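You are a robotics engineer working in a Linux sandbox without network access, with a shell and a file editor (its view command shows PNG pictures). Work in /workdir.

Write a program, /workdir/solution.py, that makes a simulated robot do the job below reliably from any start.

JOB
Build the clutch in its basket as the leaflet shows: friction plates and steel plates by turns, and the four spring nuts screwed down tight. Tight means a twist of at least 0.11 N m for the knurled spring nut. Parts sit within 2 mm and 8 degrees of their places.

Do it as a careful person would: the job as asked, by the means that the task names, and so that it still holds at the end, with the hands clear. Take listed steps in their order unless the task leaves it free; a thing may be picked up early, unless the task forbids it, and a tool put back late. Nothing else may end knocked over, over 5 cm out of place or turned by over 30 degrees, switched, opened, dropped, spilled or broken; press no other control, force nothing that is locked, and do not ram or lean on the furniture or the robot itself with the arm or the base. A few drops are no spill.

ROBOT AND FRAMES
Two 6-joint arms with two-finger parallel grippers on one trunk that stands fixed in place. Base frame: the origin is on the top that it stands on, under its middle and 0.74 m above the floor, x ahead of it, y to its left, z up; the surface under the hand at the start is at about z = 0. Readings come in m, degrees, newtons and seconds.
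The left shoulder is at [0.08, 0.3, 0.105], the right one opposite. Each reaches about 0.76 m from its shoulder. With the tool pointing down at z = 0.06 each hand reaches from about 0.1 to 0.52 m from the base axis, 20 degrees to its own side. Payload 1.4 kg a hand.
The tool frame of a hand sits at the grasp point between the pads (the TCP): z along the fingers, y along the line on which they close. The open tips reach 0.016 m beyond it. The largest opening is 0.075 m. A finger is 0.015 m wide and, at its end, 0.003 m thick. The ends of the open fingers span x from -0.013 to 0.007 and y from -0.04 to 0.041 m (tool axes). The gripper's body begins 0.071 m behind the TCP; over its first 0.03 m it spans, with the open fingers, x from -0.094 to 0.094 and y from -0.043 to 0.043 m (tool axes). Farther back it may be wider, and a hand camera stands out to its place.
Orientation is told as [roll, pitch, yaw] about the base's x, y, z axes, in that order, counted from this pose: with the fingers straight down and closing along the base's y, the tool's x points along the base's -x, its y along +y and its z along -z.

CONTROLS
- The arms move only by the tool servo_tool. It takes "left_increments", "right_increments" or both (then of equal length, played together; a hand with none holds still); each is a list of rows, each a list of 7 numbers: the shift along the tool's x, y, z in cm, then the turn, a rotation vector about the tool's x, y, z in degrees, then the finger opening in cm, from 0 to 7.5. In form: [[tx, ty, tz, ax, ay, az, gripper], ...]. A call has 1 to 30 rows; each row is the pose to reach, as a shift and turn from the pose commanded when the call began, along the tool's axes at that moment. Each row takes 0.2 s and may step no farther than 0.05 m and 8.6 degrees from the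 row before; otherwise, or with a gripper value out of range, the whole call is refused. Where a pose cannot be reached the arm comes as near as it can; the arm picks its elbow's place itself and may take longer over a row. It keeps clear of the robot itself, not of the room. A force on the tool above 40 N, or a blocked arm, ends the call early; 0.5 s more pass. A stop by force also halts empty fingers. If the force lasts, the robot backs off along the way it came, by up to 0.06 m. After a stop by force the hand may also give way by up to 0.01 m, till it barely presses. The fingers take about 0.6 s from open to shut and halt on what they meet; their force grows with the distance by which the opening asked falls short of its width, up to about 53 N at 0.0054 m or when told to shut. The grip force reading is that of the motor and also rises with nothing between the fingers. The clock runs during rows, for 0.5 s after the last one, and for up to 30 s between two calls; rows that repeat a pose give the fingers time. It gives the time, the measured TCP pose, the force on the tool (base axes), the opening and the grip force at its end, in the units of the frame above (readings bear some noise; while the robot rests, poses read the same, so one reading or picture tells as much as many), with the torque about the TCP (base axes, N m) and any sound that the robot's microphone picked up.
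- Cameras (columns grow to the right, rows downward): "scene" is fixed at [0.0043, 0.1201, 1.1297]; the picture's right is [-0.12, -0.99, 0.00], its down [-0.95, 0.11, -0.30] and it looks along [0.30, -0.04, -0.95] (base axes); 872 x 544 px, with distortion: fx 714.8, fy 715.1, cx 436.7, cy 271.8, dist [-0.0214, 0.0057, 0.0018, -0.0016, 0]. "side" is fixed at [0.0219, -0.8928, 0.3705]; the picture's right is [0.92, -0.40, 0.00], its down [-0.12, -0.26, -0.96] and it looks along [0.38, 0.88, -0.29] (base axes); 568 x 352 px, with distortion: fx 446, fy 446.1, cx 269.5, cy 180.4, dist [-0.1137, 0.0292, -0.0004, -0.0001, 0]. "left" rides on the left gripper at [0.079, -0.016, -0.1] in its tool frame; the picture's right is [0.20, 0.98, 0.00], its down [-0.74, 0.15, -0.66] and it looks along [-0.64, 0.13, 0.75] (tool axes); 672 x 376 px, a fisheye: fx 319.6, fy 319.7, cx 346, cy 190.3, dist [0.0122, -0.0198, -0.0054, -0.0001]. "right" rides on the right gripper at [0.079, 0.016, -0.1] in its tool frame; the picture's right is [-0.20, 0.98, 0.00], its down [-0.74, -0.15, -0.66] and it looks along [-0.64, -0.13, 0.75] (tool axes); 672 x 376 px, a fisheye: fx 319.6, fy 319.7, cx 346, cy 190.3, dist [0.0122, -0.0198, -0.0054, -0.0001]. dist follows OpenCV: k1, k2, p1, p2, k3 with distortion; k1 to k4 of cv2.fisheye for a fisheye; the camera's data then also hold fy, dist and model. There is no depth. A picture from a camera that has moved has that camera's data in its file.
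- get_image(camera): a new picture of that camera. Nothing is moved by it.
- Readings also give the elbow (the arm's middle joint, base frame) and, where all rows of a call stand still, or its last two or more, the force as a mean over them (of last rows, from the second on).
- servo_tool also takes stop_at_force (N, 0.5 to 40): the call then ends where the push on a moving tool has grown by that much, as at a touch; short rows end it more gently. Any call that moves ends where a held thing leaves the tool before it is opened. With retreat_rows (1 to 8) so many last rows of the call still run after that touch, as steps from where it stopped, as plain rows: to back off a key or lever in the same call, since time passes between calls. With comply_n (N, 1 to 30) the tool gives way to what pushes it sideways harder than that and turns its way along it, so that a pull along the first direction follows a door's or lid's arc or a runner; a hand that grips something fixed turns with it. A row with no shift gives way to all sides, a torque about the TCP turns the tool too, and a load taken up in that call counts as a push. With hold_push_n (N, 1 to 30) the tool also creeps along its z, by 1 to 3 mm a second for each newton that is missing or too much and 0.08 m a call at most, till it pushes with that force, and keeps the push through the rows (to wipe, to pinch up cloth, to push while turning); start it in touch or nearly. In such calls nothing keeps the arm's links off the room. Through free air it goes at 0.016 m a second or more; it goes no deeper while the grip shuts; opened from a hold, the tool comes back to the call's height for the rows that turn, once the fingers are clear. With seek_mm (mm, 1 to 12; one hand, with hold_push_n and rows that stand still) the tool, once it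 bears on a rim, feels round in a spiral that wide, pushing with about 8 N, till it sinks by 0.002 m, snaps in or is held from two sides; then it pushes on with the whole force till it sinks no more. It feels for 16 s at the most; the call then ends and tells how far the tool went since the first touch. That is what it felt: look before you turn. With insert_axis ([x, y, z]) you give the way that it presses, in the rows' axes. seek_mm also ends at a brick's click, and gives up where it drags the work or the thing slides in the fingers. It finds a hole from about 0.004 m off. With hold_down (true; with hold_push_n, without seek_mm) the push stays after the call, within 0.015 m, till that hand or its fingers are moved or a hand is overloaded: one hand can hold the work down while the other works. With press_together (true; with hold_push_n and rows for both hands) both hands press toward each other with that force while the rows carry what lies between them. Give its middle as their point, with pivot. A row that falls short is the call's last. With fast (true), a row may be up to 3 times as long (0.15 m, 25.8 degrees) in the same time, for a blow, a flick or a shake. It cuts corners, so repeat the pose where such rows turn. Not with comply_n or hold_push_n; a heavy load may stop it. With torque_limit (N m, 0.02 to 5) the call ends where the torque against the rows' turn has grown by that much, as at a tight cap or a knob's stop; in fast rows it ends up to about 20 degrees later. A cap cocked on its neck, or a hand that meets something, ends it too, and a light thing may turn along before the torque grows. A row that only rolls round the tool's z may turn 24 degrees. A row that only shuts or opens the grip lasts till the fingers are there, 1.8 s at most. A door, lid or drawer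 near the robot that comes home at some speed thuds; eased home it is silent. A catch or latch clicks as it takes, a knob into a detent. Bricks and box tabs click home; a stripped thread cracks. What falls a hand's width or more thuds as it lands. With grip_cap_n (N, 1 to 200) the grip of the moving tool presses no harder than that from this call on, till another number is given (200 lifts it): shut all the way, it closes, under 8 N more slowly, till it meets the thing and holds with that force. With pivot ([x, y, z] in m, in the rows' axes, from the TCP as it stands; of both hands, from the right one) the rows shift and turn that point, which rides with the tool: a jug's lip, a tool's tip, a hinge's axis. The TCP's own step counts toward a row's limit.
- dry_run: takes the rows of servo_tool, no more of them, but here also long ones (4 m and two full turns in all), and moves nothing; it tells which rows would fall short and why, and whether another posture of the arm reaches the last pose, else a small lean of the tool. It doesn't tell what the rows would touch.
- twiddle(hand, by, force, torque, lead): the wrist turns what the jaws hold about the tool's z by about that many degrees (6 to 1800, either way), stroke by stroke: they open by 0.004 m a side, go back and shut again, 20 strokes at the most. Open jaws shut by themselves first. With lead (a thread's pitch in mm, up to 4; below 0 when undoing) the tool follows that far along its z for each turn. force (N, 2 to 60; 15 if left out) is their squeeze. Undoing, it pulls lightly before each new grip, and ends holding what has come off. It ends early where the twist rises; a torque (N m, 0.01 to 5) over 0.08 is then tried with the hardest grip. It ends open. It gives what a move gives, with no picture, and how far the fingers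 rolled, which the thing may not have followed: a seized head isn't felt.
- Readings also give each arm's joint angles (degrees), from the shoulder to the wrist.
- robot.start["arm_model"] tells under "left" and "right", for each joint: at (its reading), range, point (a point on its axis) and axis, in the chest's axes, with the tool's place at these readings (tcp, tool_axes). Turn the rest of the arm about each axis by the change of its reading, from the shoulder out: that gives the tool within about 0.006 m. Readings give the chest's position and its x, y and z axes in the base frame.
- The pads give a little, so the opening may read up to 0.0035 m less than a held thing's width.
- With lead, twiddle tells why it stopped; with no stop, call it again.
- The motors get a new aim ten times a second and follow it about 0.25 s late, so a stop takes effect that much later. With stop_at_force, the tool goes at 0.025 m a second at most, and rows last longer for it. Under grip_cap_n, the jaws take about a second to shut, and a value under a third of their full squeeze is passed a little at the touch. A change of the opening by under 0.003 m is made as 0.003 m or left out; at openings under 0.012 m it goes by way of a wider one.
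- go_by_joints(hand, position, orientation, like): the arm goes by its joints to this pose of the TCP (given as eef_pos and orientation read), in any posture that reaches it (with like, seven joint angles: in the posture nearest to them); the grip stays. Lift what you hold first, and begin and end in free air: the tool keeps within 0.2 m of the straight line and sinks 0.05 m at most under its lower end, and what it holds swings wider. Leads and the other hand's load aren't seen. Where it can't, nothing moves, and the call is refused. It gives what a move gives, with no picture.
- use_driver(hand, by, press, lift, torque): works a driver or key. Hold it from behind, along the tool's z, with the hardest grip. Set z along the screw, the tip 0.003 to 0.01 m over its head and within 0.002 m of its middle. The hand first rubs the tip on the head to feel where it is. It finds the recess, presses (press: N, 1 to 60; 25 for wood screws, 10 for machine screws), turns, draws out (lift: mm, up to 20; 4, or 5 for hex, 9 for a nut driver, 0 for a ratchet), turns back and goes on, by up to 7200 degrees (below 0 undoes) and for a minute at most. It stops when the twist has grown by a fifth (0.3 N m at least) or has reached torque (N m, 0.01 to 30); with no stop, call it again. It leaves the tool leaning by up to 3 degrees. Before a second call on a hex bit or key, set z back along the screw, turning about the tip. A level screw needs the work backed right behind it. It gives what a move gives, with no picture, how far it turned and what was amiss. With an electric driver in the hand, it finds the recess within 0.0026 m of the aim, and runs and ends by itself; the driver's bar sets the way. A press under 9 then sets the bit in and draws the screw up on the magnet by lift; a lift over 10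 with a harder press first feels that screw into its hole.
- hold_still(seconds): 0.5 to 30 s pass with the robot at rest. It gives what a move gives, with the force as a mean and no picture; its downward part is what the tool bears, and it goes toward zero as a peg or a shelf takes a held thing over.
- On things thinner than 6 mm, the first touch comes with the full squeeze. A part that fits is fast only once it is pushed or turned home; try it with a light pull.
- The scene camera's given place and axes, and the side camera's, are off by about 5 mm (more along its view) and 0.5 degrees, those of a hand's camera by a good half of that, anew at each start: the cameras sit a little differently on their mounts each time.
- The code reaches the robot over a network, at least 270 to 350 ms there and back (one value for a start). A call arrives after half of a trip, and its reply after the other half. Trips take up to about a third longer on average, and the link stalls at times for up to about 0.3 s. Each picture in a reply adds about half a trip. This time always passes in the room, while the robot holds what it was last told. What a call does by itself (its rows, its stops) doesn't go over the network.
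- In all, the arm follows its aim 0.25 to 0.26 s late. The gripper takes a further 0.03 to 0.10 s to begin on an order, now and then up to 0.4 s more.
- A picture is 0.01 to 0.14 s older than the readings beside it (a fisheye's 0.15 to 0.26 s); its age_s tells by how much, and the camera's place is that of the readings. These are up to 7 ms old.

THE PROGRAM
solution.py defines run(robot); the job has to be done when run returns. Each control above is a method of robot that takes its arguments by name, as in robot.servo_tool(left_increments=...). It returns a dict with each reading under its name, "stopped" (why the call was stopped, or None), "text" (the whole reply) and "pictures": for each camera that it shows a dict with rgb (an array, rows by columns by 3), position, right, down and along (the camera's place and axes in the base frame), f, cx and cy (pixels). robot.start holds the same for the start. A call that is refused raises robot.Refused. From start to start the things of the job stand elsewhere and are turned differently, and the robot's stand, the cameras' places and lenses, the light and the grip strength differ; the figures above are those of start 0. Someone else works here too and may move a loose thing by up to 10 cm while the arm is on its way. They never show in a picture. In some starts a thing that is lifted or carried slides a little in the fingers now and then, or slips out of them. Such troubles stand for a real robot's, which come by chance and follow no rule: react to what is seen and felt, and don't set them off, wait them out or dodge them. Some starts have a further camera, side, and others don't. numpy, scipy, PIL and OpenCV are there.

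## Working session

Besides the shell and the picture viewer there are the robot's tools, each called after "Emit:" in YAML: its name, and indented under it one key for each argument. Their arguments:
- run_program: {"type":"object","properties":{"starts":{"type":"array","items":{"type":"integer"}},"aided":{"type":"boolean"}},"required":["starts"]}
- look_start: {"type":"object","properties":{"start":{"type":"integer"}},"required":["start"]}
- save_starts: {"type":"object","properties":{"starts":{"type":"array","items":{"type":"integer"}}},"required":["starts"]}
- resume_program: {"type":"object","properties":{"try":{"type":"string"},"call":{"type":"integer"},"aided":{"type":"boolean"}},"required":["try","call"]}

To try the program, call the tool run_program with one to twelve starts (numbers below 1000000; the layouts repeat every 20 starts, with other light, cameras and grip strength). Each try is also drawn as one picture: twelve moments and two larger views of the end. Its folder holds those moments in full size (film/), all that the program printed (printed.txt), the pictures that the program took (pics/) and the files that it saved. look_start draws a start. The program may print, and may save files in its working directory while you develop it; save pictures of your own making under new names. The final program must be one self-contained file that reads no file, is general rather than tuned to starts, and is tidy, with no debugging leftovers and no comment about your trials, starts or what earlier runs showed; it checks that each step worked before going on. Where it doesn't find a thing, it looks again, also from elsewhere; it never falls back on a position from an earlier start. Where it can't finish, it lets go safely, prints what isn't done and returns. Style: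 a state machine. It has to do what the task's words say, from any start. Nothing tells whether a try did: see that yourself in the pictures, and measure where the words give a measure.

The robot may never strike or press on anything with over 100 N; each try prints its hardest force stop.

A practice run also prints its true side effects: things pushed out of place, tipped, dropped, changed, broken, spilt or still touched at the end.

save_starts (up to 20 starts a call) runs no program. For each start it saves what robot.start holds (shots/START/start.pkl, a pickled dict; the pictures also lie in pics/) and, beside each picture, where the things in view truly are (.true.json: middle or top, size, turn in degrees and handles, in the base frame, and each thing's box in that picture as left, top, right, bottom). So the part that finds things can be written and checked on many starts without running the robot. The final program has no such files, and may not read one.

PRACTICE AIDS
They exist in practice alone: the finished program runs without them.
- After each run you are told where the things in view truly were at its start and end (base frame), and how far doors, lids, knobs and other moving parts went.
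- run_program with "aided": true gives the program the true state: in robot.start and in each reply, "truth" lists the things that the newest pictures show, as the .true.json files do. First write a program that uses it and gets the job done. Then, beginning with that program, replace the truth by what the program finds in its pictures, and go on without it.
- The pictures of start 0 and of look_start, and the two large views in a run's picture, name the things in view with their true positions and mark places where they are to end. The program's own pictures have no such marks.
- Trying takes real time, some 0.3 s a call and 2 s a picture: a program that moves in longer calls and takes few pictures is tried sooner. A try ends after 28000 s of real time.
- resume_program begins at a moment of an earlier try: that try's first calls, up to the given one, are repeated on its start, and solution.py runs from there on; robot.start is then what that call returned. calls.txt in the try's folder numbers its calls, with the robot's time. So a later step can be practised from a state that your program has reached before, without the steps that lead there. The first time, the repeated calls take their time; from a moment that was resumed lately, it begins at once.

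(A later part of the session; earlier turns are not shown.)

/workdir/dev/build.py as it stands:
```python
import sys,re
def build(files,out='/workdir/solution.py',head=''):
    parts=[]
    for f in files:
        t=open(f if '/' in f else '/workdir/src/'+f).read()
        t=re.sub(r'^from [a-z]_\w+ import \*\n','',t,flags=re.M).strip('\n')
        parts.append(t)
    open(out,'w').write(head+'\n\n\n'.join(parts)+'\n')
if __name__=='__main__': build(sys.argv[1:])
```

```bash
cd /workdir; sed -n '26,200p' runs/046*/trace.txt;  grep " draw_out " runs/046*/moves.txt | cut -c1-200
```

```text
    v6 spacer 0.56 at [627.  306.4   5.7] tilt 1
130 t338 choose spacer #1
130 t338 inspect 
    v8 spacer 0.00 at [627.  306.4   5.7] tilt 0
    v8 spacer 0.60 at [627.5 306.6   5.8] tilt 0
138 t351 plan 
138 t351 draw_out 
    v10 spacer 0.58 n98 d [-0.5  2.8  0.1] [-0.5  0.6 -0. ]
    arrive 3 [1.  1.2 1.6]
153 t385 inspect 
    v11 spacer 0.00 at [595.7 338.4   4. ] tilt 0
    v11 spacer 0.51 at [586.6 345.1   5.6] tilt 1
163 t399 plan 
    left final cost 2.2 at [586.6 345.1   4. ] tilt 0 lean 20/20 goal z 37 gap 6 held [ 2. -0. 14.] 3s
168 t399 pick 
    v13 spacer 0.62 n100 d [ 1.5 -0.2  0. ] [ 0.2 -1.  -0. ]
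    arrive 3 [-0.5  0.2  1.5]
    width 30.6 held [ 5.2 -0.  14.1]
182 t432 study_load 
    v14 spacer 0.60 n79 d [-0.3  0.2 -0.2] [ 0.  -0.7 -0. ]
    v14 spacer 0.60 n79 d [-0.3  0.2 -0.2] [ 0.  -0.7 -0. ]
    width 30.6 held [ 5.4  0.2 14.2]
183 t432 align 
    v15 spacer 0.56 n79 d [-0.1  0.4  0.2] [0.1 0.7 0. ]
    v15 spacer 0.56 n79 d [-0.1  0.3  0.2] [0.1 0.6 0. ]
    v15 basket 0.56 n380 d [ 0.1 -0.4 -0.1] [-0.2 -0.   0. ]
    v16 spacer 0.52 n79 d [-0.   0.1 -0. ] [-0.   0.2 -0. ]
    v16 spacer 0.53 n79 d [-0.   0.1 -0. ] [-0.   0.2 -0. ]
    v16 basket 0.55 n392 d [ 0.7  0.5 -0.3] [-0.2 -0.   0.1]
    v17 spacer 0.52 n79 d [ 0.   0.1 -0. ] [-0.2  0.4 -0. ]
    v17 spacer 0.52 n79 d [ 0.   0.1 -0. ] [-0.2  0.4 -0. ]
    v17 basket 0.54 n394 d [ 0.1  0.3 -0.3] [-0.1 -0.  -0. ]
    width 30.6 held [ 5.5  0.2 14.2]
201 t468 lower 
    sink True lag -1.0 of 5.0 calls 1
    sink True lag -0.3 of 4.0 calls 3
    drop 1.0
205 t480 release 
208 t487 check 
    v18 basket 0.60 n438 d [0.5 0.3 0. ] [-0.1  0.1 -0.1]
    DUE v18 spacer 0.60 n51 [ 0.2  0.1 -1.6] [-0.3  0.  -0. ] twist 0.0
213 t492 survey 
218 t504 choose hub #2
143 t359.7 draw_out servo l r19 g0.00 [625.3 302.9 231.1] [-49.5, -30.0, 45.6] w 0.0 ff 39 F [-1.2, -0.4, 0.8] M [0.04, 0.04, 0.02]  LAG [ 1.4  1.8 -3.9] q [ 0.3  0.2  0.8 -0.9 -0.5  0.6] sag [ 0.1 -0
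144 t363.9 draw_out servo l r17 g0.00 [630.3 304.3  53.5] [-39.5, -15.9, 42.0] w 0.0 ff 39 F [-3.9, -1.1, -0.4] M [-0.03, 0.03, 0.05]  LAG [ 0.1  0.8 -6.8] q [ 0.1  0.9 -0.3  0.1  0.1  0.1] sag [ 0.1 
146 t367.6 draw_out servo l r12 g0.00 [648.6 294.   23.7] [-39.5, -15.9, 41.5] w 0.0 ff 39 F [-5.6, -0.7, -0.1] M [-0.05, -0.01, -0.07]  LAG [ -0.2  -1.7 -10.4] q [-0.2  1.4 -0.7  0.3  0.5  0.6] sag [
147 t369.3 draw_out servo l r4 g0.00 [641.9 296.   24.9] [-39.4, -15.2, 41.6] w 0.0 ff 39 F [8.3, 0.6, 1.0] M [0.01, 0.08, 0.02]  LAG [-3.2  2.9  1.1] q [ 0.3 -0.5  0.3  0.8  0.3 -0.3] sag [ 0.1  0.2 
148 t371.6 draw_out servo l r7 g0.00 [647.  291.4  20.4] [-39.6, -15.2, 41.6] w 0.0 ff 39 F [-7.1, -1.5, -0.2] M [-0.06, -0.01, -0.07]  LAG [ 0.6  0.2 -9.6] q [-0.2  1.2 -0.6  0.1  0.8  0.1] sag [ 0.1
149 t373.2 draw_out servo l r4 g0.00 [643.3 296.8  22.6] [-39.3, -15.1, 41.6] w 0.0 ff 38 F [6.2, -0.5, -0.9] M [0.02, -0.06, 0.07]  LAG [-3.9  4.4  1.1] q [ 0.3 -0.8  0.9  0.5  0.6 -0.5] sag [ 0.1  0
150 t375.4 draw_out servo l r7 g0.00 [648.7 294.3  19.8] [-39.5, -15.5, 41.7] w 0.0 ff 39 F [-7.2, -0.8, 0.6] M [-0.03, -0.07, -0.02]  LAG [ -0.4  -1.3 -10.7] q [-0.2  1.1 -0.2 -0.1  0.6  0.2] sag [ 0
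151 t380.5 draw_out servo l r21 g0.00 [616.7 326.7  22.6] [-40.5, -15.6, 41.6] w 0.0 ff 38 F [1.3, -0.1, 0.8] M [-0.07, -0.02, 0.05]  LAG [-4.6  5.  -3.3] q [ 0.3 -0.1  0.   1.3  1.  -0.8] sag [ 0.1  
152 t382.5 draw_out servo l r6 g0.00 [616.6 326.8  22.6] [-40.5, -15.6, 41.6] w 0.0 ff 39 F [1.7, 0.3, 0.3] M [-0.09, -0.09, 0.01]  LAG [-4.5  4.9 -3.3] q [ 0.3 -0.1  0.   1.3  1.  -0.8] sag [ 0.1  0.
153 t385.1 draw_out servo l r9 g0.00 [602.4 335.8  35.2] [-40.0, -15.4, 41.6] w 0.0 ff 38 F [5.7, 0.7, -1.1] M [-0.02, -0.01, 0.03]  LAG [-2.1  1.4  7.5] q [ 0.4 -0.8 -0.1  0.9 -0.7 -0.4] sag [ 0.1  0
```

```bash
cd /workdir; sed -n '/^1[34][0-9][0-9] t/,$p' runs/038_start231/trace.txt | grep -v "^    v" | sed -n '1,60p' | cut -c1-150 | grep -A12 "choose nut #20"; python3 dev/mk.py resume=038_start231:1412 state=plan goto=draw_out >/dev/null
```

```text
1402 t3183 choose nut #20
1402 t3183 inspect 
1412 t3207 plan 
    [1413 dry] left hand would fall short: row 3, 4, 5, 6, 7, 8, 9, 10, 11, 12, 13, 14, 15, 16, 17, 18, 19, 20, 21, 22, 23, 24, 25 (row
    [1414 dry] left hand would fall short: row 3, 4, 5, 6, 7, 8, 9, 10, 11, 12, 13, 14, 15, 16, 17, 18, 19, 20, 21, 22, 23, 24, 25 (row
    [1418 dry] right hand would fall short: row 19, 20, 21, 22, 23, 24, 25 (row 19: the arm would meet the robot's body; short by 0.023
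    [1419 dry] left hand would fall short: row 19, 20, 22, 23 (row 19: the arm would meet the robot's body; short by 0.016 m and 0.0 de
    [1420 dry] left hand would fall short: row 19, 22, 23, 25 (row 19: the arm would meet the robot's body; short by 0.006 m and 1.0 de
    [1421 dry] right hand would fall short: row 19, 20, 21, 22, 23, 24, 25 (row 19: the arm would meet the robot's body; short by 0.032
    [1422 dry] left hand would fall short: row 19, 20, 22, 23, 25 (row 19: the arm would meet the robot's body; short by 0.007 m and 1.
    [1423 dry] right hand would fall short: row 19, 20, 21, 22, 23, 24, 25 (row 19: the arm would meet the robot's body; short by 0.028
```

Emit:
resume_program:
  try: "038_start231"
  call: 1412

```text
start 231: the program ran to its end; ended at 3244 s after 27 calls; force stops 0; side effects: none; picture: runs/047_start231/film.png
truly, at the start (base frame, m): clutch basket middle [0.257, 0.002, 0.035], turned -89.0 degrees; hub spacer middle [0.131, 0.033, 0.004], turned -16.0 degrees; clutch hub middle [0.41, -0.008, 0.032], turned -90.0 degrees; friction plate middle [0.219, 0.422, 0.019], turned -90.0 degrees; steel plate middle [0.223, -0.25, 0.018], turned -95.0 degrees; friction plate middle [0.218, 0.278, 0.019], turned -90.0 degrees; steel plate middle [0.21, -0.394, 0.018], turned -95.0 degrees; friction plate middle [0.363, 0.421, 0.019], turned -90.0 degrees; steel plate middle [0.366, -0.263, 0.018], turned -95.0 degrees; friction plate middle [0.362, 0.277, 0.019], turned -90.0 degrees; red pressure plate middle [0.414, -0.369, 0.024], turned 89.0 degrees; lifter bearing middle [0.38, -0.169, 0.015], turned 81.0 degrees; lifter pin middle [0.414, -0.472, 0.022], turned 66.0 degrees; clutch spring middle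 [0.107, 0.175, 0.011], turned -171.0 degrees; clutch spring middle [0.114, 0.094, 0.011], turned -159.0 degrees; clutch spring middle [0.266, 0.18, 0.02], turned -90.0 degrees
truly, at the end (base frame, m): clutch basket middle [0.257, 0.002, 0.035], turned -89.0 degrees; hub spacer middle [0.257, 0.003, 0.036], turned -76.0 degrees; clutch hub middle [0.257, 0.002, 0.072], turned 90.0 degrees; friction plate middle [0.257, 0.002, 0.061], turned 92.0 degrees; steel plate middle [0.257, 0.002, 0.059], turned 180.0 degrees; friction plate middle [0.257, 0.002, 0.056], turned 92.0 degrees; steel plate middle [0.257, 0.002, 0.053], turned 180.0 degrees; friction plate middle [0.257, 0.002, 0.051], turned -88.0 degrees; steel plate middle [0.257, 0.002, 0.048], turned -180.0 degrees; friction plate middle [0.257, 0.002, 0.046], turned -88.0 degrees; red pressure plate middle [0.257, 0.002, 0.075], turned 180.0 degrees; lifter bearing middle [0.257, 0.003, 0.087], turned 112.0 degrees; lifter pin middle [0.257, 0.003, 0.093], turned 146.0 degrees; clutch spring middle [0.277, 0.023, 0.082], turned 119.0 degrees; clutch spring middle [0.276, -0.018, 0.082], turned 173.0 degrees; clutch spring middle [0.236, 0.023, 0.082], turned -121.0 degrees
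draw_out: no way to get at the nut
track: 'NoneType' object has no attribute 'view'
track: 'NoneType' object has no attribute 'view'
track: 'NoneType' object has no attribute 'view'
track: 'NoneType' object has no attribute 'view'
track: 'NoneType' object has no attribute 'view'
track: 'NoneType' object has no attribute 'view'
track: 'NoneType' object has no attribute 'view'
track: 'NoneType' object has no attribute 'view'
track: 'NoneType' object has no attribute 'view'
track: 'NoneType' object has no attribute 'view'
track: 'NoneType' object has no attribute 'view'
track: 'NoneType' object has no attribute 'view'
track: 'NoneType' object has no attribute 'view'
track: 'NoneType' object has no attribute 'view'
track: 'NoneType' object has no attribute 'view'
track: 'NoneType' object has no attribute 'view'
Not done: nut
t 3224 cpu 12
```

```bash
cd /workdir; sed -n '1,50p' runs/047*/trace.txt | cut -c1-200;  grep " draw_out " runs/047*/moves.txt | cut -c1-170
```

```text
1412 t0 draw_out 
    [1413 dry] left hand would fall short: row 3, 4, 5, 6, 7, 8, 9, 10, 11, 12, 13, 14, 15, 16, 17, 18, 19, 20, 21, 22, 23, 24, 25 (row
    [1417 dry] right hand would fall short: row 18, 19, 20, 21, 22, 23, 24, 25 (row 18: the arm would meet the robot's body; short by 0
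    [1418 dry] right hand would fall short: row 18, 19, 20, 21, 22, 23, 24, 25 (row 18: the arm would meet the robot's body; short by 0
    [1419 dry] left hand would fall short: row 19, 20, 21, 22, 23, 24, 25 (row 19: the arm would meet the robot's body; short by 0.027 
    [1420 dry] right hand would fall short: row 19, 20, 21, 22, 23, 24, 25 (row 19: the arm would meet the robot's body; short by 0.022
    [1421 dry] right hand would fall short: row 19, 20, 21, 22, 23, 24, 25 (row 19: the arm would meet the robot's body; short by 0.019
    [1422 dry] left hand would fall short: row 19, 20, 21, 22, 23, 24, 25 (row 19: the arm would meet the robot's body; short by 0.01 m
    [1423 dry] left hand would fall short: row 19, 20, 21, 22, 23, 24, 25 (row 19: the arm would meet the robot's body; short by 0.024 
  TROUBLE no way to get at the nut
1423 t3224 recover 
1423 t3224 track 
  TROUBLE Traceback (most recent call last):
  File "solution.py", line 2672, in state
    try: nxt=inner(self)
             ~~~~~^^^^^^
  File "solution.py", line 2086, in track
    poses = self.overview().fallen(part.kind, self.scene, part.at * [1, 1, 0.3], things)
  File "solution.py", line 2651, in _logfallen
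    P=_fallen(s,kind,*a); say('    FALLEN v%d'%s.view.no,[(p[:3,3].round().tolist(),round(tilt_of(p)/DEG)) for p in P]); return P
  File "solution.py", line 1110, in fallen
    view, signs, eye = self.view, self.news(kind, earlier), self.view.pose[:3, 3]
                                  ~~~~~~~~~^^^^^^^^^^^^^^^
  File "solution.py", line 1103, in news
    now, then = (np.log(cv2.GaussianBlur(scene.view.rgb.astype(np.float32), (0, 0), 0.8) + 10) for scene in (self, earlier))
    ^^^^^^^^^
  File "solution.py", line 1103, in <genexpr>
    now, then = (np.log(cv2.GaussianBlur(scene.view.rgb.astype(np.float32), (0, 0), 0.8) + 10) for scene in (self, earlier))
                                         ^^^^^^^^^^
AttributeError: 'NoneType' object has no attribute 'view'

1424 t3224 recover 
1424 t3224 track 
  TROUBLE Traceback (most recent call last):
  File "solution.py", line 2672, in state
    try: nxt=inner(self)
             ~~~~~^^^^^^
  File "solution.py", line 2086, in track
    poses = self.overview().fallen(part.kind, self.scene, part.at * [1, 1, 0.3], things)
  File "solution.py", line 2651, in _logfallen
    P=_fallen(s,kind,*a); say('    FALLEN v%d'%s.view.no,[(p[:3,3].round().tolist(),round(tilt_of(p)/DEG)) for p in P]); return P
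  File "solution.py", line 1110, in fallen
    view, signs, eye = self.view, self.news(kind, earlier), self.view.pose[:3, 3]
                                  ~~~~~~~~~^^^^^^^^^^^^^^^
  File "solution.py", line 1103, in news
    now, then = (np.log(cv2.GaussianBlur(scene.view.rgb.astype(np.float32), (0, 0), 0.8) + 10) for scene in (self, earlier))
    ^^^^^^^^^
  File "solution.py", line 1103, in <genexpr>
    now, then = (np.log(cv2.GaussianBlur(scene.view.rgb.astype(np.float32), (0, 0), 0.8) + 10) for scene in (self, earlier))
                                         ^^^^^^^^^^
1415 t3218.5 draw_out servo l r30 g7.50 [439.1 479.9 148.3] [12.3, -17.0, -9.5] w 74.9 ff 0 F [1.2, 0.3, -1.5] M [0.04, 0.01, -0.05] 
1416 t3224.1 draw_out servo l r23 g7.50 [-96.8 604.  200. ] [1.7, -13.6, 115.9] w 74.9 ff 0 F [-0.2, 1.6, 0.2] M [0.02, 0.01, -0.04]  LAG [ 0.  -1.9  2.6] q [ 0.2 -0.6  0
```

```bash
cd /workdir; grep -n "draw_out\|PATIENCE\|plan_draw" src/*; sed -n '/    def plan(self):/,/    def pick(self):/p' src/l_job.py
```

```text
src/j_plan.py:150:def plan_draw(arms, thing, things, length=50):
src/l_job.py:8:PATIENCE = 16  # setbacks with one part before giving up
src/l_job.py:31:        while state and self.setbacks <= PATIENCE:
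src/l_job.py:278:        return self.draw_out if part.slides and self.snags_at(part) % 3 == 2 else self.plan
src/l_job.py:335:            return self.draw_out
src/l_job.py:338:    def draw_out(self):
src/l_job.py:342:            hand, hook, pull = plan_draw(self.hands, part, self.around_part())
    def plan(self):
        """Finds a grasp and a move, and has the robot check that the arm keeps clear of itself in them."""
        margin = 4 / (1 + self.setbacks / 3)
        for _ in range(20):
            move = self.best_move()
            if not np.isfinite(move.cost):
                for hand in self.hands:
                    hand.barred = []
                break
            self.move, hand, tool = move, move.arm, move.pick @ move.grip
            self.use(hand)
            start, lifted = hand.above(tool)
            way = tool, start, between(tool, lifted, 0.4), lifted
            if hand.reaches(*way, margin=margin) and hand.reaches(move.goal @ move.grip):
                return self.pick
        if self.part.slides:
            return self.draw_out
        raise Trouble(f"no way to grasp the {self.part.kind.name}")

    def draw_out(self):
        """The shut fingers hook behind a small part that is hard to grasp where it lies, and draw it into the open."""
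        part = self.part
        for _ in range(8):
            hand, hook, pull = plan_draw(self.hands, part, self.around_part())
            self.use(hand)
            start = hand.above(hook)[0]
            if hand.reaches(hook, start, shifted(hook, pull), margin=2):
                break
        else:
            raise Trouble(f"no way to get at the {part.kind.name}")
        hand.grip = 0
        hand.travel(start)
        found = measure_large(part.kind, [part.pose], hand.snap(), 6, self.screens(), UNSTIRRED)
        if found.score < 0.3:
            raise Trouble(f"the {part.kind.name} is not where it was")
        hook = shifted(hook, found.pose[:3, 3] - part.at)
        hand.arrive(hook, 2)
        hand.straight(shifted(hook, pull), pace=0.1, free=False)
        hand.let_go(0)
        part.pose, part.close = shifted(part.pose, 0.9 * pull), False
        self.setbacks += 1
        return self.inspect

    def pick(self):
```

```bash
cd /workdir; ls; ls src tmp | head -100; wc -l src/*
```

```text
dev
pics
runs
shots
solution.py
src
start0
tmp
src:
a_geom.py
b_shape.py
c_view.py
d_hand.py
d_kin.py
e_arm.py
f_calib.py
g_world.py
h_scene.py
head.txt
i_close.py
i_learn.py
j_plan.py
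k_clutch.py
k_hand.py
l_job.py

tmp:
a.png
acc.py
all.txt
b.png
bore.py
c1.py
cases_038.pkl
cases_039.pkl
cases_040.pkl
cfg.py
col.pkl
col.py
d1.py
d2.py
d3.py
d4.py
d5.py
dbg.py
dbg2.py
dif.py
dr.py
drops.py
e.py
e0.py
e1.py
e2.py
e3.py
e4.py
e5.py
e6.py
e7.py
e8.py
e9.py
ed.py
ends.py
fal.py
final_v8.py
g1.py
g2.py
g3.py
g4.py
g5.py
g6.py
g7.py
kin.py
l.txt
layouts.pkl
lib9.py
lint.py
m0.png
m1.png
m1.py
m2.png
m3.png
m4.png
mc.py
mont.py
mp.py
nuts.py
o180.txt
o182.txt
o186.txt
p.py
p1.py
p2.py
pl.py
sc.py
scenes.pkl
self.py
self2.py
self3.py
seq.py
slips.py
slipx.py
src_v1
src_v2
src_v3
src_v4
src_v5
src_v6
src_v7
    90 src/a_geom.py
   278 src/b_shape.py
   192 src/c_view.py
    59 src/d_hand.py
    66 src/d_kin.py
   136 src/e_arm.py
    27 src/f_calib.py
   106 src/g_world.py
   194 src/h_scene.py
    14 src/head.txt
   154 src/i_close.py
    90 src/i_learn.py
   188 src/j_plan.py
   104 src/k_clutch.py
   231 src/k_hand.py
   670 src/l_job.py
  2599 total
```

```bash
cd /workdir; sed -n 1,460p src/l_job.py
```

```text
from k_hand import *


# ---------------------------------------------------------------- the job

TIGHT = 0.15, 0.18  # N m: the twist that ends a nut's run, and the twist that confirms it
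CLUTCH_TOP = 118.0
PATIENCE = 16  # setbacks with one part before giving up
LOOKOUTS = np.array([[x, side * y, 10.0] for side in (1, -1)  # a search of the bench looks at these
                     for x, y in ((150, 120), (240, 400), (400, 160), (440, 400), (560, 130))])


class Job:
    """Each state is a method that returns the next one."""

    def __init__(self, robot):
        self.robot, self.things = robot, []
        self.hands = [Hand(robot, side, self.things) for side in ("left", "right")]
        self.things.append(stands(self.hands))
        self.grips, self.correction = all_grips(), np.eye(4)
        self.clutch, self.hand, self.calibrated = None, self.hands[0], False
        self.begin_step()

    def begin_step(self):
        self.part = self.move = None
        self.banned, self.snags, self.blanks = [], [], []  # grasps tried, places of trouble, places found empty
        self.lookouts, self.rivals = [], []  # places left to search, other poses that the part may have
        self.setbacks, self.retries, self.turned, self.tight = 0, 0, 0.0, False

    def run(self, state):
        while state and self.setbacks <= PATIENCE:
            state = self.attempt(state)
        if state:
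            self.attempt(self.give_up)

    def attempt(self, state):
        try:
            return state()
        except Exception as trouble:
            print(f"{state.__name__}: {trouble}")
            self.setbacks += 1
            return self.recover

    @property
    def step(self):
        return self.clutch.step

    @property
    def built(self):
        return [self.clutch.basket] + self.clutch.parts

    def seat(self):
        return self.clutch.seat(self.step)

    def of_kind(self, *kinds):
        return [thing for thing in self.things if thing.kind in kinds]

    def loose(self, *kinds):
        return [thing for thing in self.of_kind(*kinds) if thing not in self.built]

    def around_part(self):
        return [thing for thing in self.things if thing is not self.part]

    def use(self, hand):
        if hand is not self.hand:
            self.hand.park()
            self.hand = hand

    def look(self, target, unlike=(), farther=0):
        """A picture of a point from the hand at work, or else from the other one."""
        for hand in sorted(self.hands, key=lambda hand: hand is not self.hand):
            self.use(hand)
            hand.grip = OPEN
            view = hand.look(target, unlike, farther=farther)
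            if view:
                return view
        raise Trouble(f"neither hand can look at {target.round()}")

    def fixtures(self):
        """What cannot be mistaken for a loose small part, as its place is known."""
        return self.built + self.loose(LEAFLET, *LARGE)

    def screens(self):
        """The shapes that may hide some of the part."""
        return hiders(thing for thing in self.fixtures() if thing is not self.part and norm(thing.at - self.part.at) < 150)

    def over_clutch(self, point):
        off = point - self.clutch.basket.at
        return norm(off[:2]) < 100 and off[2] > 30

    # ------------------------------------------------------------ finding things

    def overview(self):
        for hand in self.hands:
            hand.park()
        view = View(self.robot.get_image(camera="scene")["pictures"]["scene"])
        view.pose = view.pose @ self.correction
        return Scene(view, self.hands)

    def change_bays(self):
        """The arms are to wait elsewhere, so that they hide other parts of the bench."""
        for hand in self.hands:
            hand.bays.reverse()
            hand.parked = False

    def lay_out(self, scene):
        """Finds everything afresh in the scene camera's picture."""
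        leaflet = scene.leaflet()
        if leaflet:
            scene.strike_thing(leaflet)
        baskets = scene.large(BASKET, 1)
        if not leaflet or not baskets:
            raise Trouble("the leaflet or the basket is not to be seen")
        self.clutch = Clutch(baskets[0])
        self.things[1:] = [leaflet] + baskets
        self.find_loose(scene, LARGE + SMALL)

    def find_loose(self, scene, kinds):
        """Brings the loose parts of these kinds up to date; those that have not stirred keep what is known of them."""
        for thing in self.of_kind(BASKET, LEAFLET, *LARGE, *SMALL):
            if thing in self.built or thing.kind not in kinds and thing.kind not in SMALL:
                scene.strike_thing(thing)
        for kind in sorted(kinds, key=lambda kind: kind in SMALL and 1 + (kind is not self.step.kind)):
            known = self.loose(kind)
            self.things[:] = [thing for thing in self.things if thing not in known]
            count = kind.count - len(self.of_kind(kind))
            blanks, limit = (self.blanks, 10) if kind is self.step.kind else ([], 7)
            found = scene.large(kind, count) if kind in LARGE else scene.small(kind, count, self.clutch.basket.at, blanks, limit)
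            for thing in found:
                self.things.append(next((old for old in known if old.close and norm((old.seen - thing.seen)[:2]) < 3), thing))
        for side, kind in ((1, FRICTION), (-1, STEEL)):
            if self.loose(kind) and not self.of_kind(TRAYS[side]):
                pose = scene.tray(side, self.loose(kind))
                self.things += [Thing(TRAYS[side], pose), Thing(FITTINGS[side], pose)]

    def set_out(self):
        """Clears the scene camera's view and finds the things."""
        for hand in self.hands:
            if hand.command is None:
                hand.rejoin()
                hand.straight(shifted(hand.pose(), 50 * Z), rest=0)
        self.scene = self.overview()
        self.lay_out(self.scene)
        return self.calibrate

    def calibrate(self):
        """Each hand looks at the large parts in several postures, to learn where it truly is."""
        calibration = Calibration(self.hands)
        marks = self.of_kind(BASKET, HUB, *PLATES)
        for hand in self.hands:
            near = sorted(self.loose(PRESSURE, *PLATES), key=lambda thing: norm(thing.at - hand.chain.base))[:4]
            targets = [thing.at for thing in near] + [thing.at + 33 * Z for thing in self.of_kind(BASKET) * 4 + self.loose(HUB)]
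            wishes = [(0, -70), (12, 70), (0, 0), (25, -35), (0, -70), (25, 0), (0, 70), (0, 0), (25, 0)]
            views = []
            for target, (lean, roll), hand.grip in zip(targets, wishes, [75, 40, 15, 55] + [75] * 5):
                views.append(hand.look(target, wish=(lean, roll * hand.sign), farther=20))
            hand.park()
            views = [view for view in views if view]
            calibration.fit_mount(hand, views[:6])
            for view in views:
                calibration.study(view, marks)
            if len(calibration.sightings[hand]) < 7:
                raise Trouble(f"the {hand.side} hand's camera made out too little")
        calibration.solve()
        places = [calibration.place(thing) for thing in calibration.places]
        self.correction = self.correction @ self.scene.realigned([thing.seen for thing in calibration.places],
                                                                 [T[:3, 3] for T in places])
        basket = calibration.place(self.clutch.basket)
        self.scene = self.overview()
        self.lay_out(self.scene)
        self.clutch.basket.pose = basket
        for hand in self.hands:
            hand.margin = 14.0
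        self.calibrated = True
        return self.choose

    def survey(self):
        """Finds the loose parts anew, and keeps the scene as it was before this step's first move."""
        scene, self.part = self.overview(), None
        self.find_loose(scene, LARGE + SMALL)
        self.scene = self.scene if self.move else scene
        return self.choose

    def track(self):
        """Finds a part that has left the fingers, by what is new in the scene camera's picture."""
        part, self.part.close = self.part, False
        things = [thing for thing in self.around_part()[1:] if thing.close or thing.kind not in SMALL]
        poses = self.overview().fallen(part.kind, self.scene, part.at * [1, 1, 0.3], things)
        if not poses:
            return self.survey
        part.pose, *self.rivals = poses
        self.use(min(self.hands, key=lambda hand: self.reach_cost(part.at, hand)))
        return self.inspect

    def reach_cost(self, point, hand):
        distance = norm((point - hand.chain.base)[:2])
        return max(distance - 280, 2.5 * (230 - distance), 0)

    def snags_at(self, part):
        return sum(norm(at - part.at) < 20 for at in self.snags)

    def choose(self):
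        """Picks the handiest loose part of the kind that is due."""
        def effort(part, hand):
            return self.reach_cost(part.at, hand) + 200 * self.snags_at(part) + 40 * max(part.doubt - 4, 0)

        pairs = [(part, hand) for part in self.loose(self.step.kind) for hand in self.hands]
        if not pairs:
            return self.search if self.lookouts else self.begin_search
        self.part, hand = min(pairs, key=lambda pair: effort(*pair))
        self.use(hand)
        return self.inspect

    def nooks(self):
        """Where a small part may hide: at the clutch, beside the leaflet, and round the place where it was missed."""
        leaflet, ring = self.of_kind(LEAFLET)[0], np.c_[around(80, 45, 4), np.zeros(4)]
        flanks = carry(level(*leaflet.at, yaw_of(leaflet.pose)), np.array([[x, y, 0] for x in (50, 120) for y in (-255, 255)]))
        spots = np.vstack([carry(self.clutch.basket.pose, ring), flanks] + [at + np.r_[[0 * Z], ring] for at in self.snags[:1]])
        spots = spots * [1, 1, 0] + 20 * Z
        return [self.clutch.basket.at + 70 * Z, *spots[gaps([self.things[0], leaflet], spots[:, None], 5).min(0) > 0]]

    def begin_search(self):
        """Lists the places to look over for a part that the scene camera does not show, the likeliest first."""
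        middle, spots = self.clutch.basket.at, list(LOOKOUTS) + self.nooks() * (self.step.kind in SMALL)
        self.lookouts = sorted(spots, key=lambda spot: norm((spot - self.snags[0])[:2]) if self.snags else -norm(spot - middle))
        self.setbacks += 2
        self.change_bays()
        return self.survey

    def search(self):
        """A hand's camera looks over one more place: a nook from close by, the open bench from high up."""
        kind, spot = self.step.kind, self.lookouts.pop(0)
        self.use(min(self.hands, key=lambda hand: self.reach_cost(spot, hand) + 80 * (hand is not self.hand)))
        if spot[2] > 15:
            views = [self.look(spot)]
            found = measure_small(kind, spot, views + [self.look(spot, views)], self.fixtures(), 65)
            self.things += [Thing(kind, found.pose)] * bool(found.score > 0.3)
        else:
            self.find_loose(Scene(self.look(spot, farther=120), self.hands), [kind])
        if not self.lookouts:
            self.blanks = []
        return self.choose

    def inspect(self):
        """Measures the part from close by, with its small neighbours."""
        part, kind = self.part, self.part.kind
        views, found = [], Fit(part.pose)
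        while len(views) < (3 if kind in LARGE else 4) and found.score < GOOD:
            if kind in LARGE:
                views.append(self.look(part.at + kind.hull[:, 2].mean() * Z, views, 15))
                rises = (-4, 4) if len(views) == 1 else (-16, -6, 4, 14)
                tilts = (0, 8, 16, 26) if len(views) > 1 else (0, 8, 16) if kind is PRESSURE else (0,)
                turns = np.arange(0, kind.period / DEG, 5 if len(tilts) == 1 else 10)
                guesses = [T for pose in [part.pose] + self.rivals for T in varied(pose, rises, turns, tilts)]
                found = measure_large(kind, guesses, views[-1], 4 + 8 * len(views), self.screens())
                found.score *= has_colour(kind, found.pose, views[-1], self.screens())
            else:
                views.append(self.look(part.at, views))
                found = measure_small(kind, part.at, views, self.fixtures())
        self.rivals = []
        if found.score < 0.3:
            print(f"inspect: no {kind.name} at {part.at.round()}")
            self.blanks.append(part.at)
            self.snags.append(part.at)
            self.things.remove(part)
            self.part, self.setbacks = None, self.setbacks + 0.4
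            return self.choose if self.lookouts and self.loose(kind) else self.survey
        self.note(part, found)
        self.lookouts = []
        for twin in self.loose(kind):
            if twin is not part and norm(twin.at - part.at) < 8:
                self.things.remove(twin)
        for thing in self.loose(*SMALL) if kind in SMALL else []:
            if thing is not part and norm(thing.at - part.at) < 60:
                found = measure_small(thing.kind, thing.at, views, self.fixtures(), 8)
                if norm(found.pose[:3, 3] - part.at) > 10:
                    self.note(thing, found)
        return self.draw_out if part.slides and self.snags_at(part) % 3 == 2 else self.plan

    def note(self, thing, found):
        if found.score >= 0.3:
            pose = found.pose
            if thing.kind in SMALL:
                turned_over = thing.kind is not PIN and pose[:3, 2] @ thing.pose[:3, 2] < 0  # both ends look alike
                pose = resting(thing.kind, pose @ FLIP if turned_over else pose, self.of_kind(*TRAYS.values()))
            thing.pose, thing.close = pose, True

    # ------------------------------------------------------------ fetching a part

    def free_spot(self):
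        """A bare place on the bench that both hands reach."""
        spots = np.array([[x, y, 6.0] for x in range(135, 211, 15) for y in range(-150, 151, 15)])
        room = gaps(self.around_part(), spots[:, None], 60)[1:].min(0, initial=60)
        return spots[np.argmax(room - 0.05 * np.abs(spots[:, 1]) + 0.05 * spots[:, 0])] * [1, 1, 0]

    def best_move(self):
        """The move that takes the part to its place, or else to where a better grasp can be had."""
        part, step, kind = self.part, self.step, self.part.kind
        things, turns = self.around_part(), turns_of(kind)
        goals = (self.seat() @ level(z=step.drops)[:, None] @ turns).reshape(-1, 4, 4)
        costs = np.repeat((step.drops - step.drops.min()) * step.drop_cost, len(turns))
        move = plan_move(self.hands, part, self.grips[kind], things, goals, costs, self.seat()[2, 3] + step.entry + 14,
                         60 if kind is PIN else 42, self.banned, 45 * DEG * (kind is NUT))
        leeway, detour = {SPRING: 24, PIN: 0}.get(kind, 36), 2 + 2 * self.setbacks
        standing, lying = np.arange(-leeway, leeway + 1, 12), np.add.outer([-90, 90], np.arange(-20, 21, 10)).ravel()
        self.final = np.isfinite(move.cost) if kind is HUB else kind in LARGE or move.cost <= detour + 1
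        for tips in () if self.final else (standing,) if kind is HUB else (standing, lying, standing + 180):
            spot, across = (part.seen * [1, 1, 0], -45 * DEG) if kind is HUB else (self.free_spot(), 0)
            poses = frame(about(Y, tips * DEG) @ about(Z, across))
            poses = shifted(poses, Z * (0.5 - carry(poses, kind.hull)[..., 2].min(1, keepdims=True)))
            goals = (level(*spot) @ HEADINGS @ poses[:, None]).reshape(-1, 4, 4)
            costs = np.repeat((wrap(tips, 90) / max(leeway, 24)) ** 2, len(HEADINGS)) + detour
            aside = plan_move(self.hands, part, self.grips[kind], things, goals, costs, 0, 50, self.banned)
            if np.isfinite(min(aside.cost, move.cost)):
                self.final = move.cost <= aside.cost
                return move if self.final else aside
        return move

    def plan(self):
        """Finds a grasp and a move, and has the robot check that the arm keeps clear of itself in them."""
        margin = 4 / (1 + self.setbacks / 3)
        for _ in range(20):
            move = self.best_move()
            if not np.isfinite(move.cost):
                for hand in self.hands:
                    hand.barred = []
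                break
            self.move, hand, tool = move, move.arm, move.pick @ move.grip
            self.use(hand)
            start, lifted = hand.above(tool)
            way = tool, start, between(tool, lifted, 0.4), lifted
            if hand.reaches(*way, margin=margin) and hand.reaches(move.goal @ move.grip):
                return self.pick
        if self.part.slides:
            return self.draw_out
        raise Trouble(f"no way to grasp the {self.part.kind.name}")

    def draw_out(self):
        """The shut fingers hook behind a small part that is hard to grasp where it lies, and draw it into the open."""
        part = self.part
        for _ in range(8):
            hand, hook, pull = plan_draw(self.hands, part, self.around_part())
            self.use(hand)
            start = hand.above(hook)[0]
            if hand.reaches(hook, start, shifted(hook, pull), margin=2):
                break
        else:
            raise Trouble(f"no way to get at the {part.kind.name}")
        hand.grip = 0
        hand.travel(start)
        found = measure_large(part.kind, [part.pose], hand.snap(), 6, self.screens(), UNSTIRRED)
        if found.score < 0.3:
            raise Trouble(f"the {part.kind.name} is not where it was")
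        hook = shifted(hook, found.pose[:3, 3] - part.at)
        hand.arrive(hook, 2)
        hand.straight(shifted(hook, pull), pace=0.1, free=False)
        hand.let_go(0)
        part.pose, part.close = shifted(part.pose, 0.9 * pull), False
        self.setbacks += 1
        return self.inspect

    def pick(self):
        """Looks once more from just above the part, takes it and lifts it."""
        hand, move, part, kind = self.hand, self.move, self.part, self.part.kind
        hand.grip = min(OPEN, move.width + 2 * move.gap)
        hand.travel(hand.above(move.pick @ move.grip)[0])
        if kind in LARGE:
            found = measure_large(kind, varied(move.pick, turns=(-10, -5, 0, 5, 10)), hand.snap(), 6, self.screens())
        else:
            found = measure_large(kind, [move.pick], hand.snap(), 6, self.screens(), UNSTIRRED)
        if found.score < 0.3:
            raise Trouble(f"the {kind.name} is not where it was")
        move.pick = found.pose
        self.banned.append(move.pick @ move.grip)
        hand.straight(move.pick @ move.grip @ frame(p=-18 * Z), pace=0.4)
        hand.arrive(move.pick @ move.grip)
        if not hand.squeeze(move.width):
            raise Trouble(f"the fingers missed the {kind.name}")
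        hand.take(part, move.pick)
        if kind in SMALL:
            hand.held[1, 3] = inv(move.grip)[1, 3]
        self.grasped, self.retries, part.handled = hand.held, 0, True
        away = part.at - self.clutch.basket.at
        if away[2] < 20 and norm(away) < GEAR + kind.radius + 4:  # its rim may be under the basket's gear
            hand.straight(shifted(hand.pose(), 11 * unit(away * [1, 1, 0]) + 2 * Z), pace=0.1, free=False)
        self.lifted = hand.above(hand.pose())[1]
        hand.straight(self.lifted, pace=0.25)
        return self.study_load

    def mind_load(self):
        if not self.hand.holds(self.move.width):
            raise Trouble(f"the {self.part.kind.name} slipped out")

    def measure_load(self, view):
        """Finds how the part sits in the fingers; it may have slid or swung between them."""
        hand, kind = self.hand, self.part.kind
        tool, pinch = hand.pose(), frame(p=(TIP - 4) * Z)
        if kind in LARGE:
            held, slides, radius, spread = hand.held, [0], 6, LOOSE / 2
        else:
            held, slides, radius, spread = self.grasped, np.arange(-6, 6.1, 1.5), 0, [1, 0.5, 0.6, 0.02, 0.05, 0.001]
        rolls, yaws = ((-5, 0, 5), (-5, -2.5, 0, 2.5, 5)) if kind in PLATES else ((0,), (0,))
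        swings = np.array([[roll, pitch, yaw] for roll in rolls for pitch in range(-20, 21, 5) for yaw in yaws]) * DEG
        slid, swung = tool @ frame(p=np.outer(slides, X)), pinch @ frame(rotation(swings)) @ inv(pinch)
        found = measure_large(kind, slid @ held, view, radius, (), spread)
        other = measure_large(kind, (slid[:, None] @ swung @ held).reshape(-1, 4, 4), view, radius, (), spread)
        found = other if other.score > found.score + 0.05 else found
        if found.score < 0.25:
            raise Trouble(f"the {kind.name} is not to be made out in the fingers")
        hand.held = inv(tool) @ found.pose

    def study_load(self):
        """Sees how a small part sits in the fingers while there is plain wood behind it."""
        self.mind_load()
        if self.part.kind in SMALL:
            self.measure_load(self.hand.snap())
            self.grasped = self.hand.held
        return self.align if self.final else self.set_aside

    def put_down(self, pose):
        hand, part = self.hand, self.part
        hand.travel(hand.eased(shifted(pose @ inv(hand.held), 25 * Z)))
        hand.arrive(pose @ inv(hand.held))
        hand.let_go(min(OPEN, self.move.width + 2 * self.move.gap))
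        if part.kind in SMALL:
            part.pose, part.close = shifted(part.pose, Z * max(10 - part.at[2], -5)), False

    def set_aside(self):
        """Puts the part down on a bare place, to take it anew."""
        self.put_down(self.move.goal)
        if self.part.kind is HUB:  # let go at a slant, it settles on its base
            self.part.pose = level(*self.part.at[:2], 0, yaw_of(self.part.pose))
        self.banned = []
        self.setbacks += 1
        return self.inspect

    # ------------------------------------------------------------ putting a part in

    def lowest_drop(self, turn):
        """The least height over its seat at which the fingers have room to let the part go."""
        heights = (inv(self.seat()) @ self.move.goal)[2, 3] + np.arange(0, 9, 0.5)
        tools = self.seat() @ level(z=heights) @ turn @ inv(self.hand.held)
        fingers = carry(tools, hand_points(self.move.width + 4)[0])
        return heights[gaps(self.built, fingers, 2.0 if self.part.kind in PLATES else 0.5).min(0).argmax()]

    def align(self):
        """Brings the part just over its place, by pictures that show both."""
        hand, step, kind = self.hand, self.step, self.part.kind
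        turn = level(yaw=yaw_of(inv(self.seat()) @ self.move.goal))
        hand.travel(self.seat() @ level(z=step.entry + 16) @ turn @ inv(hand.held))
        for attempt in range(6):
            self.mind_load()
            view = hand.snap()
            if kind in LARGE or attempt < 3 and kind is not PIN:  # the dark pin is lost against the bearing
                self.measure_load(view)
            self.target = self.clutch.register(view, [(kind.shape, hand.pose() @ hand.held)]) @ self.seat() @ turn
            self.drop = self.lowest_drop(turn)
            over = max(step.entry + 4, self.drop)
            foot = carry(hand.held, Z[None] * kind.hull[:, 2].min())[0]
            miss = to_twist(inv(self.target @ level(z=over)) @ hand.pose() @ hand.held)
```

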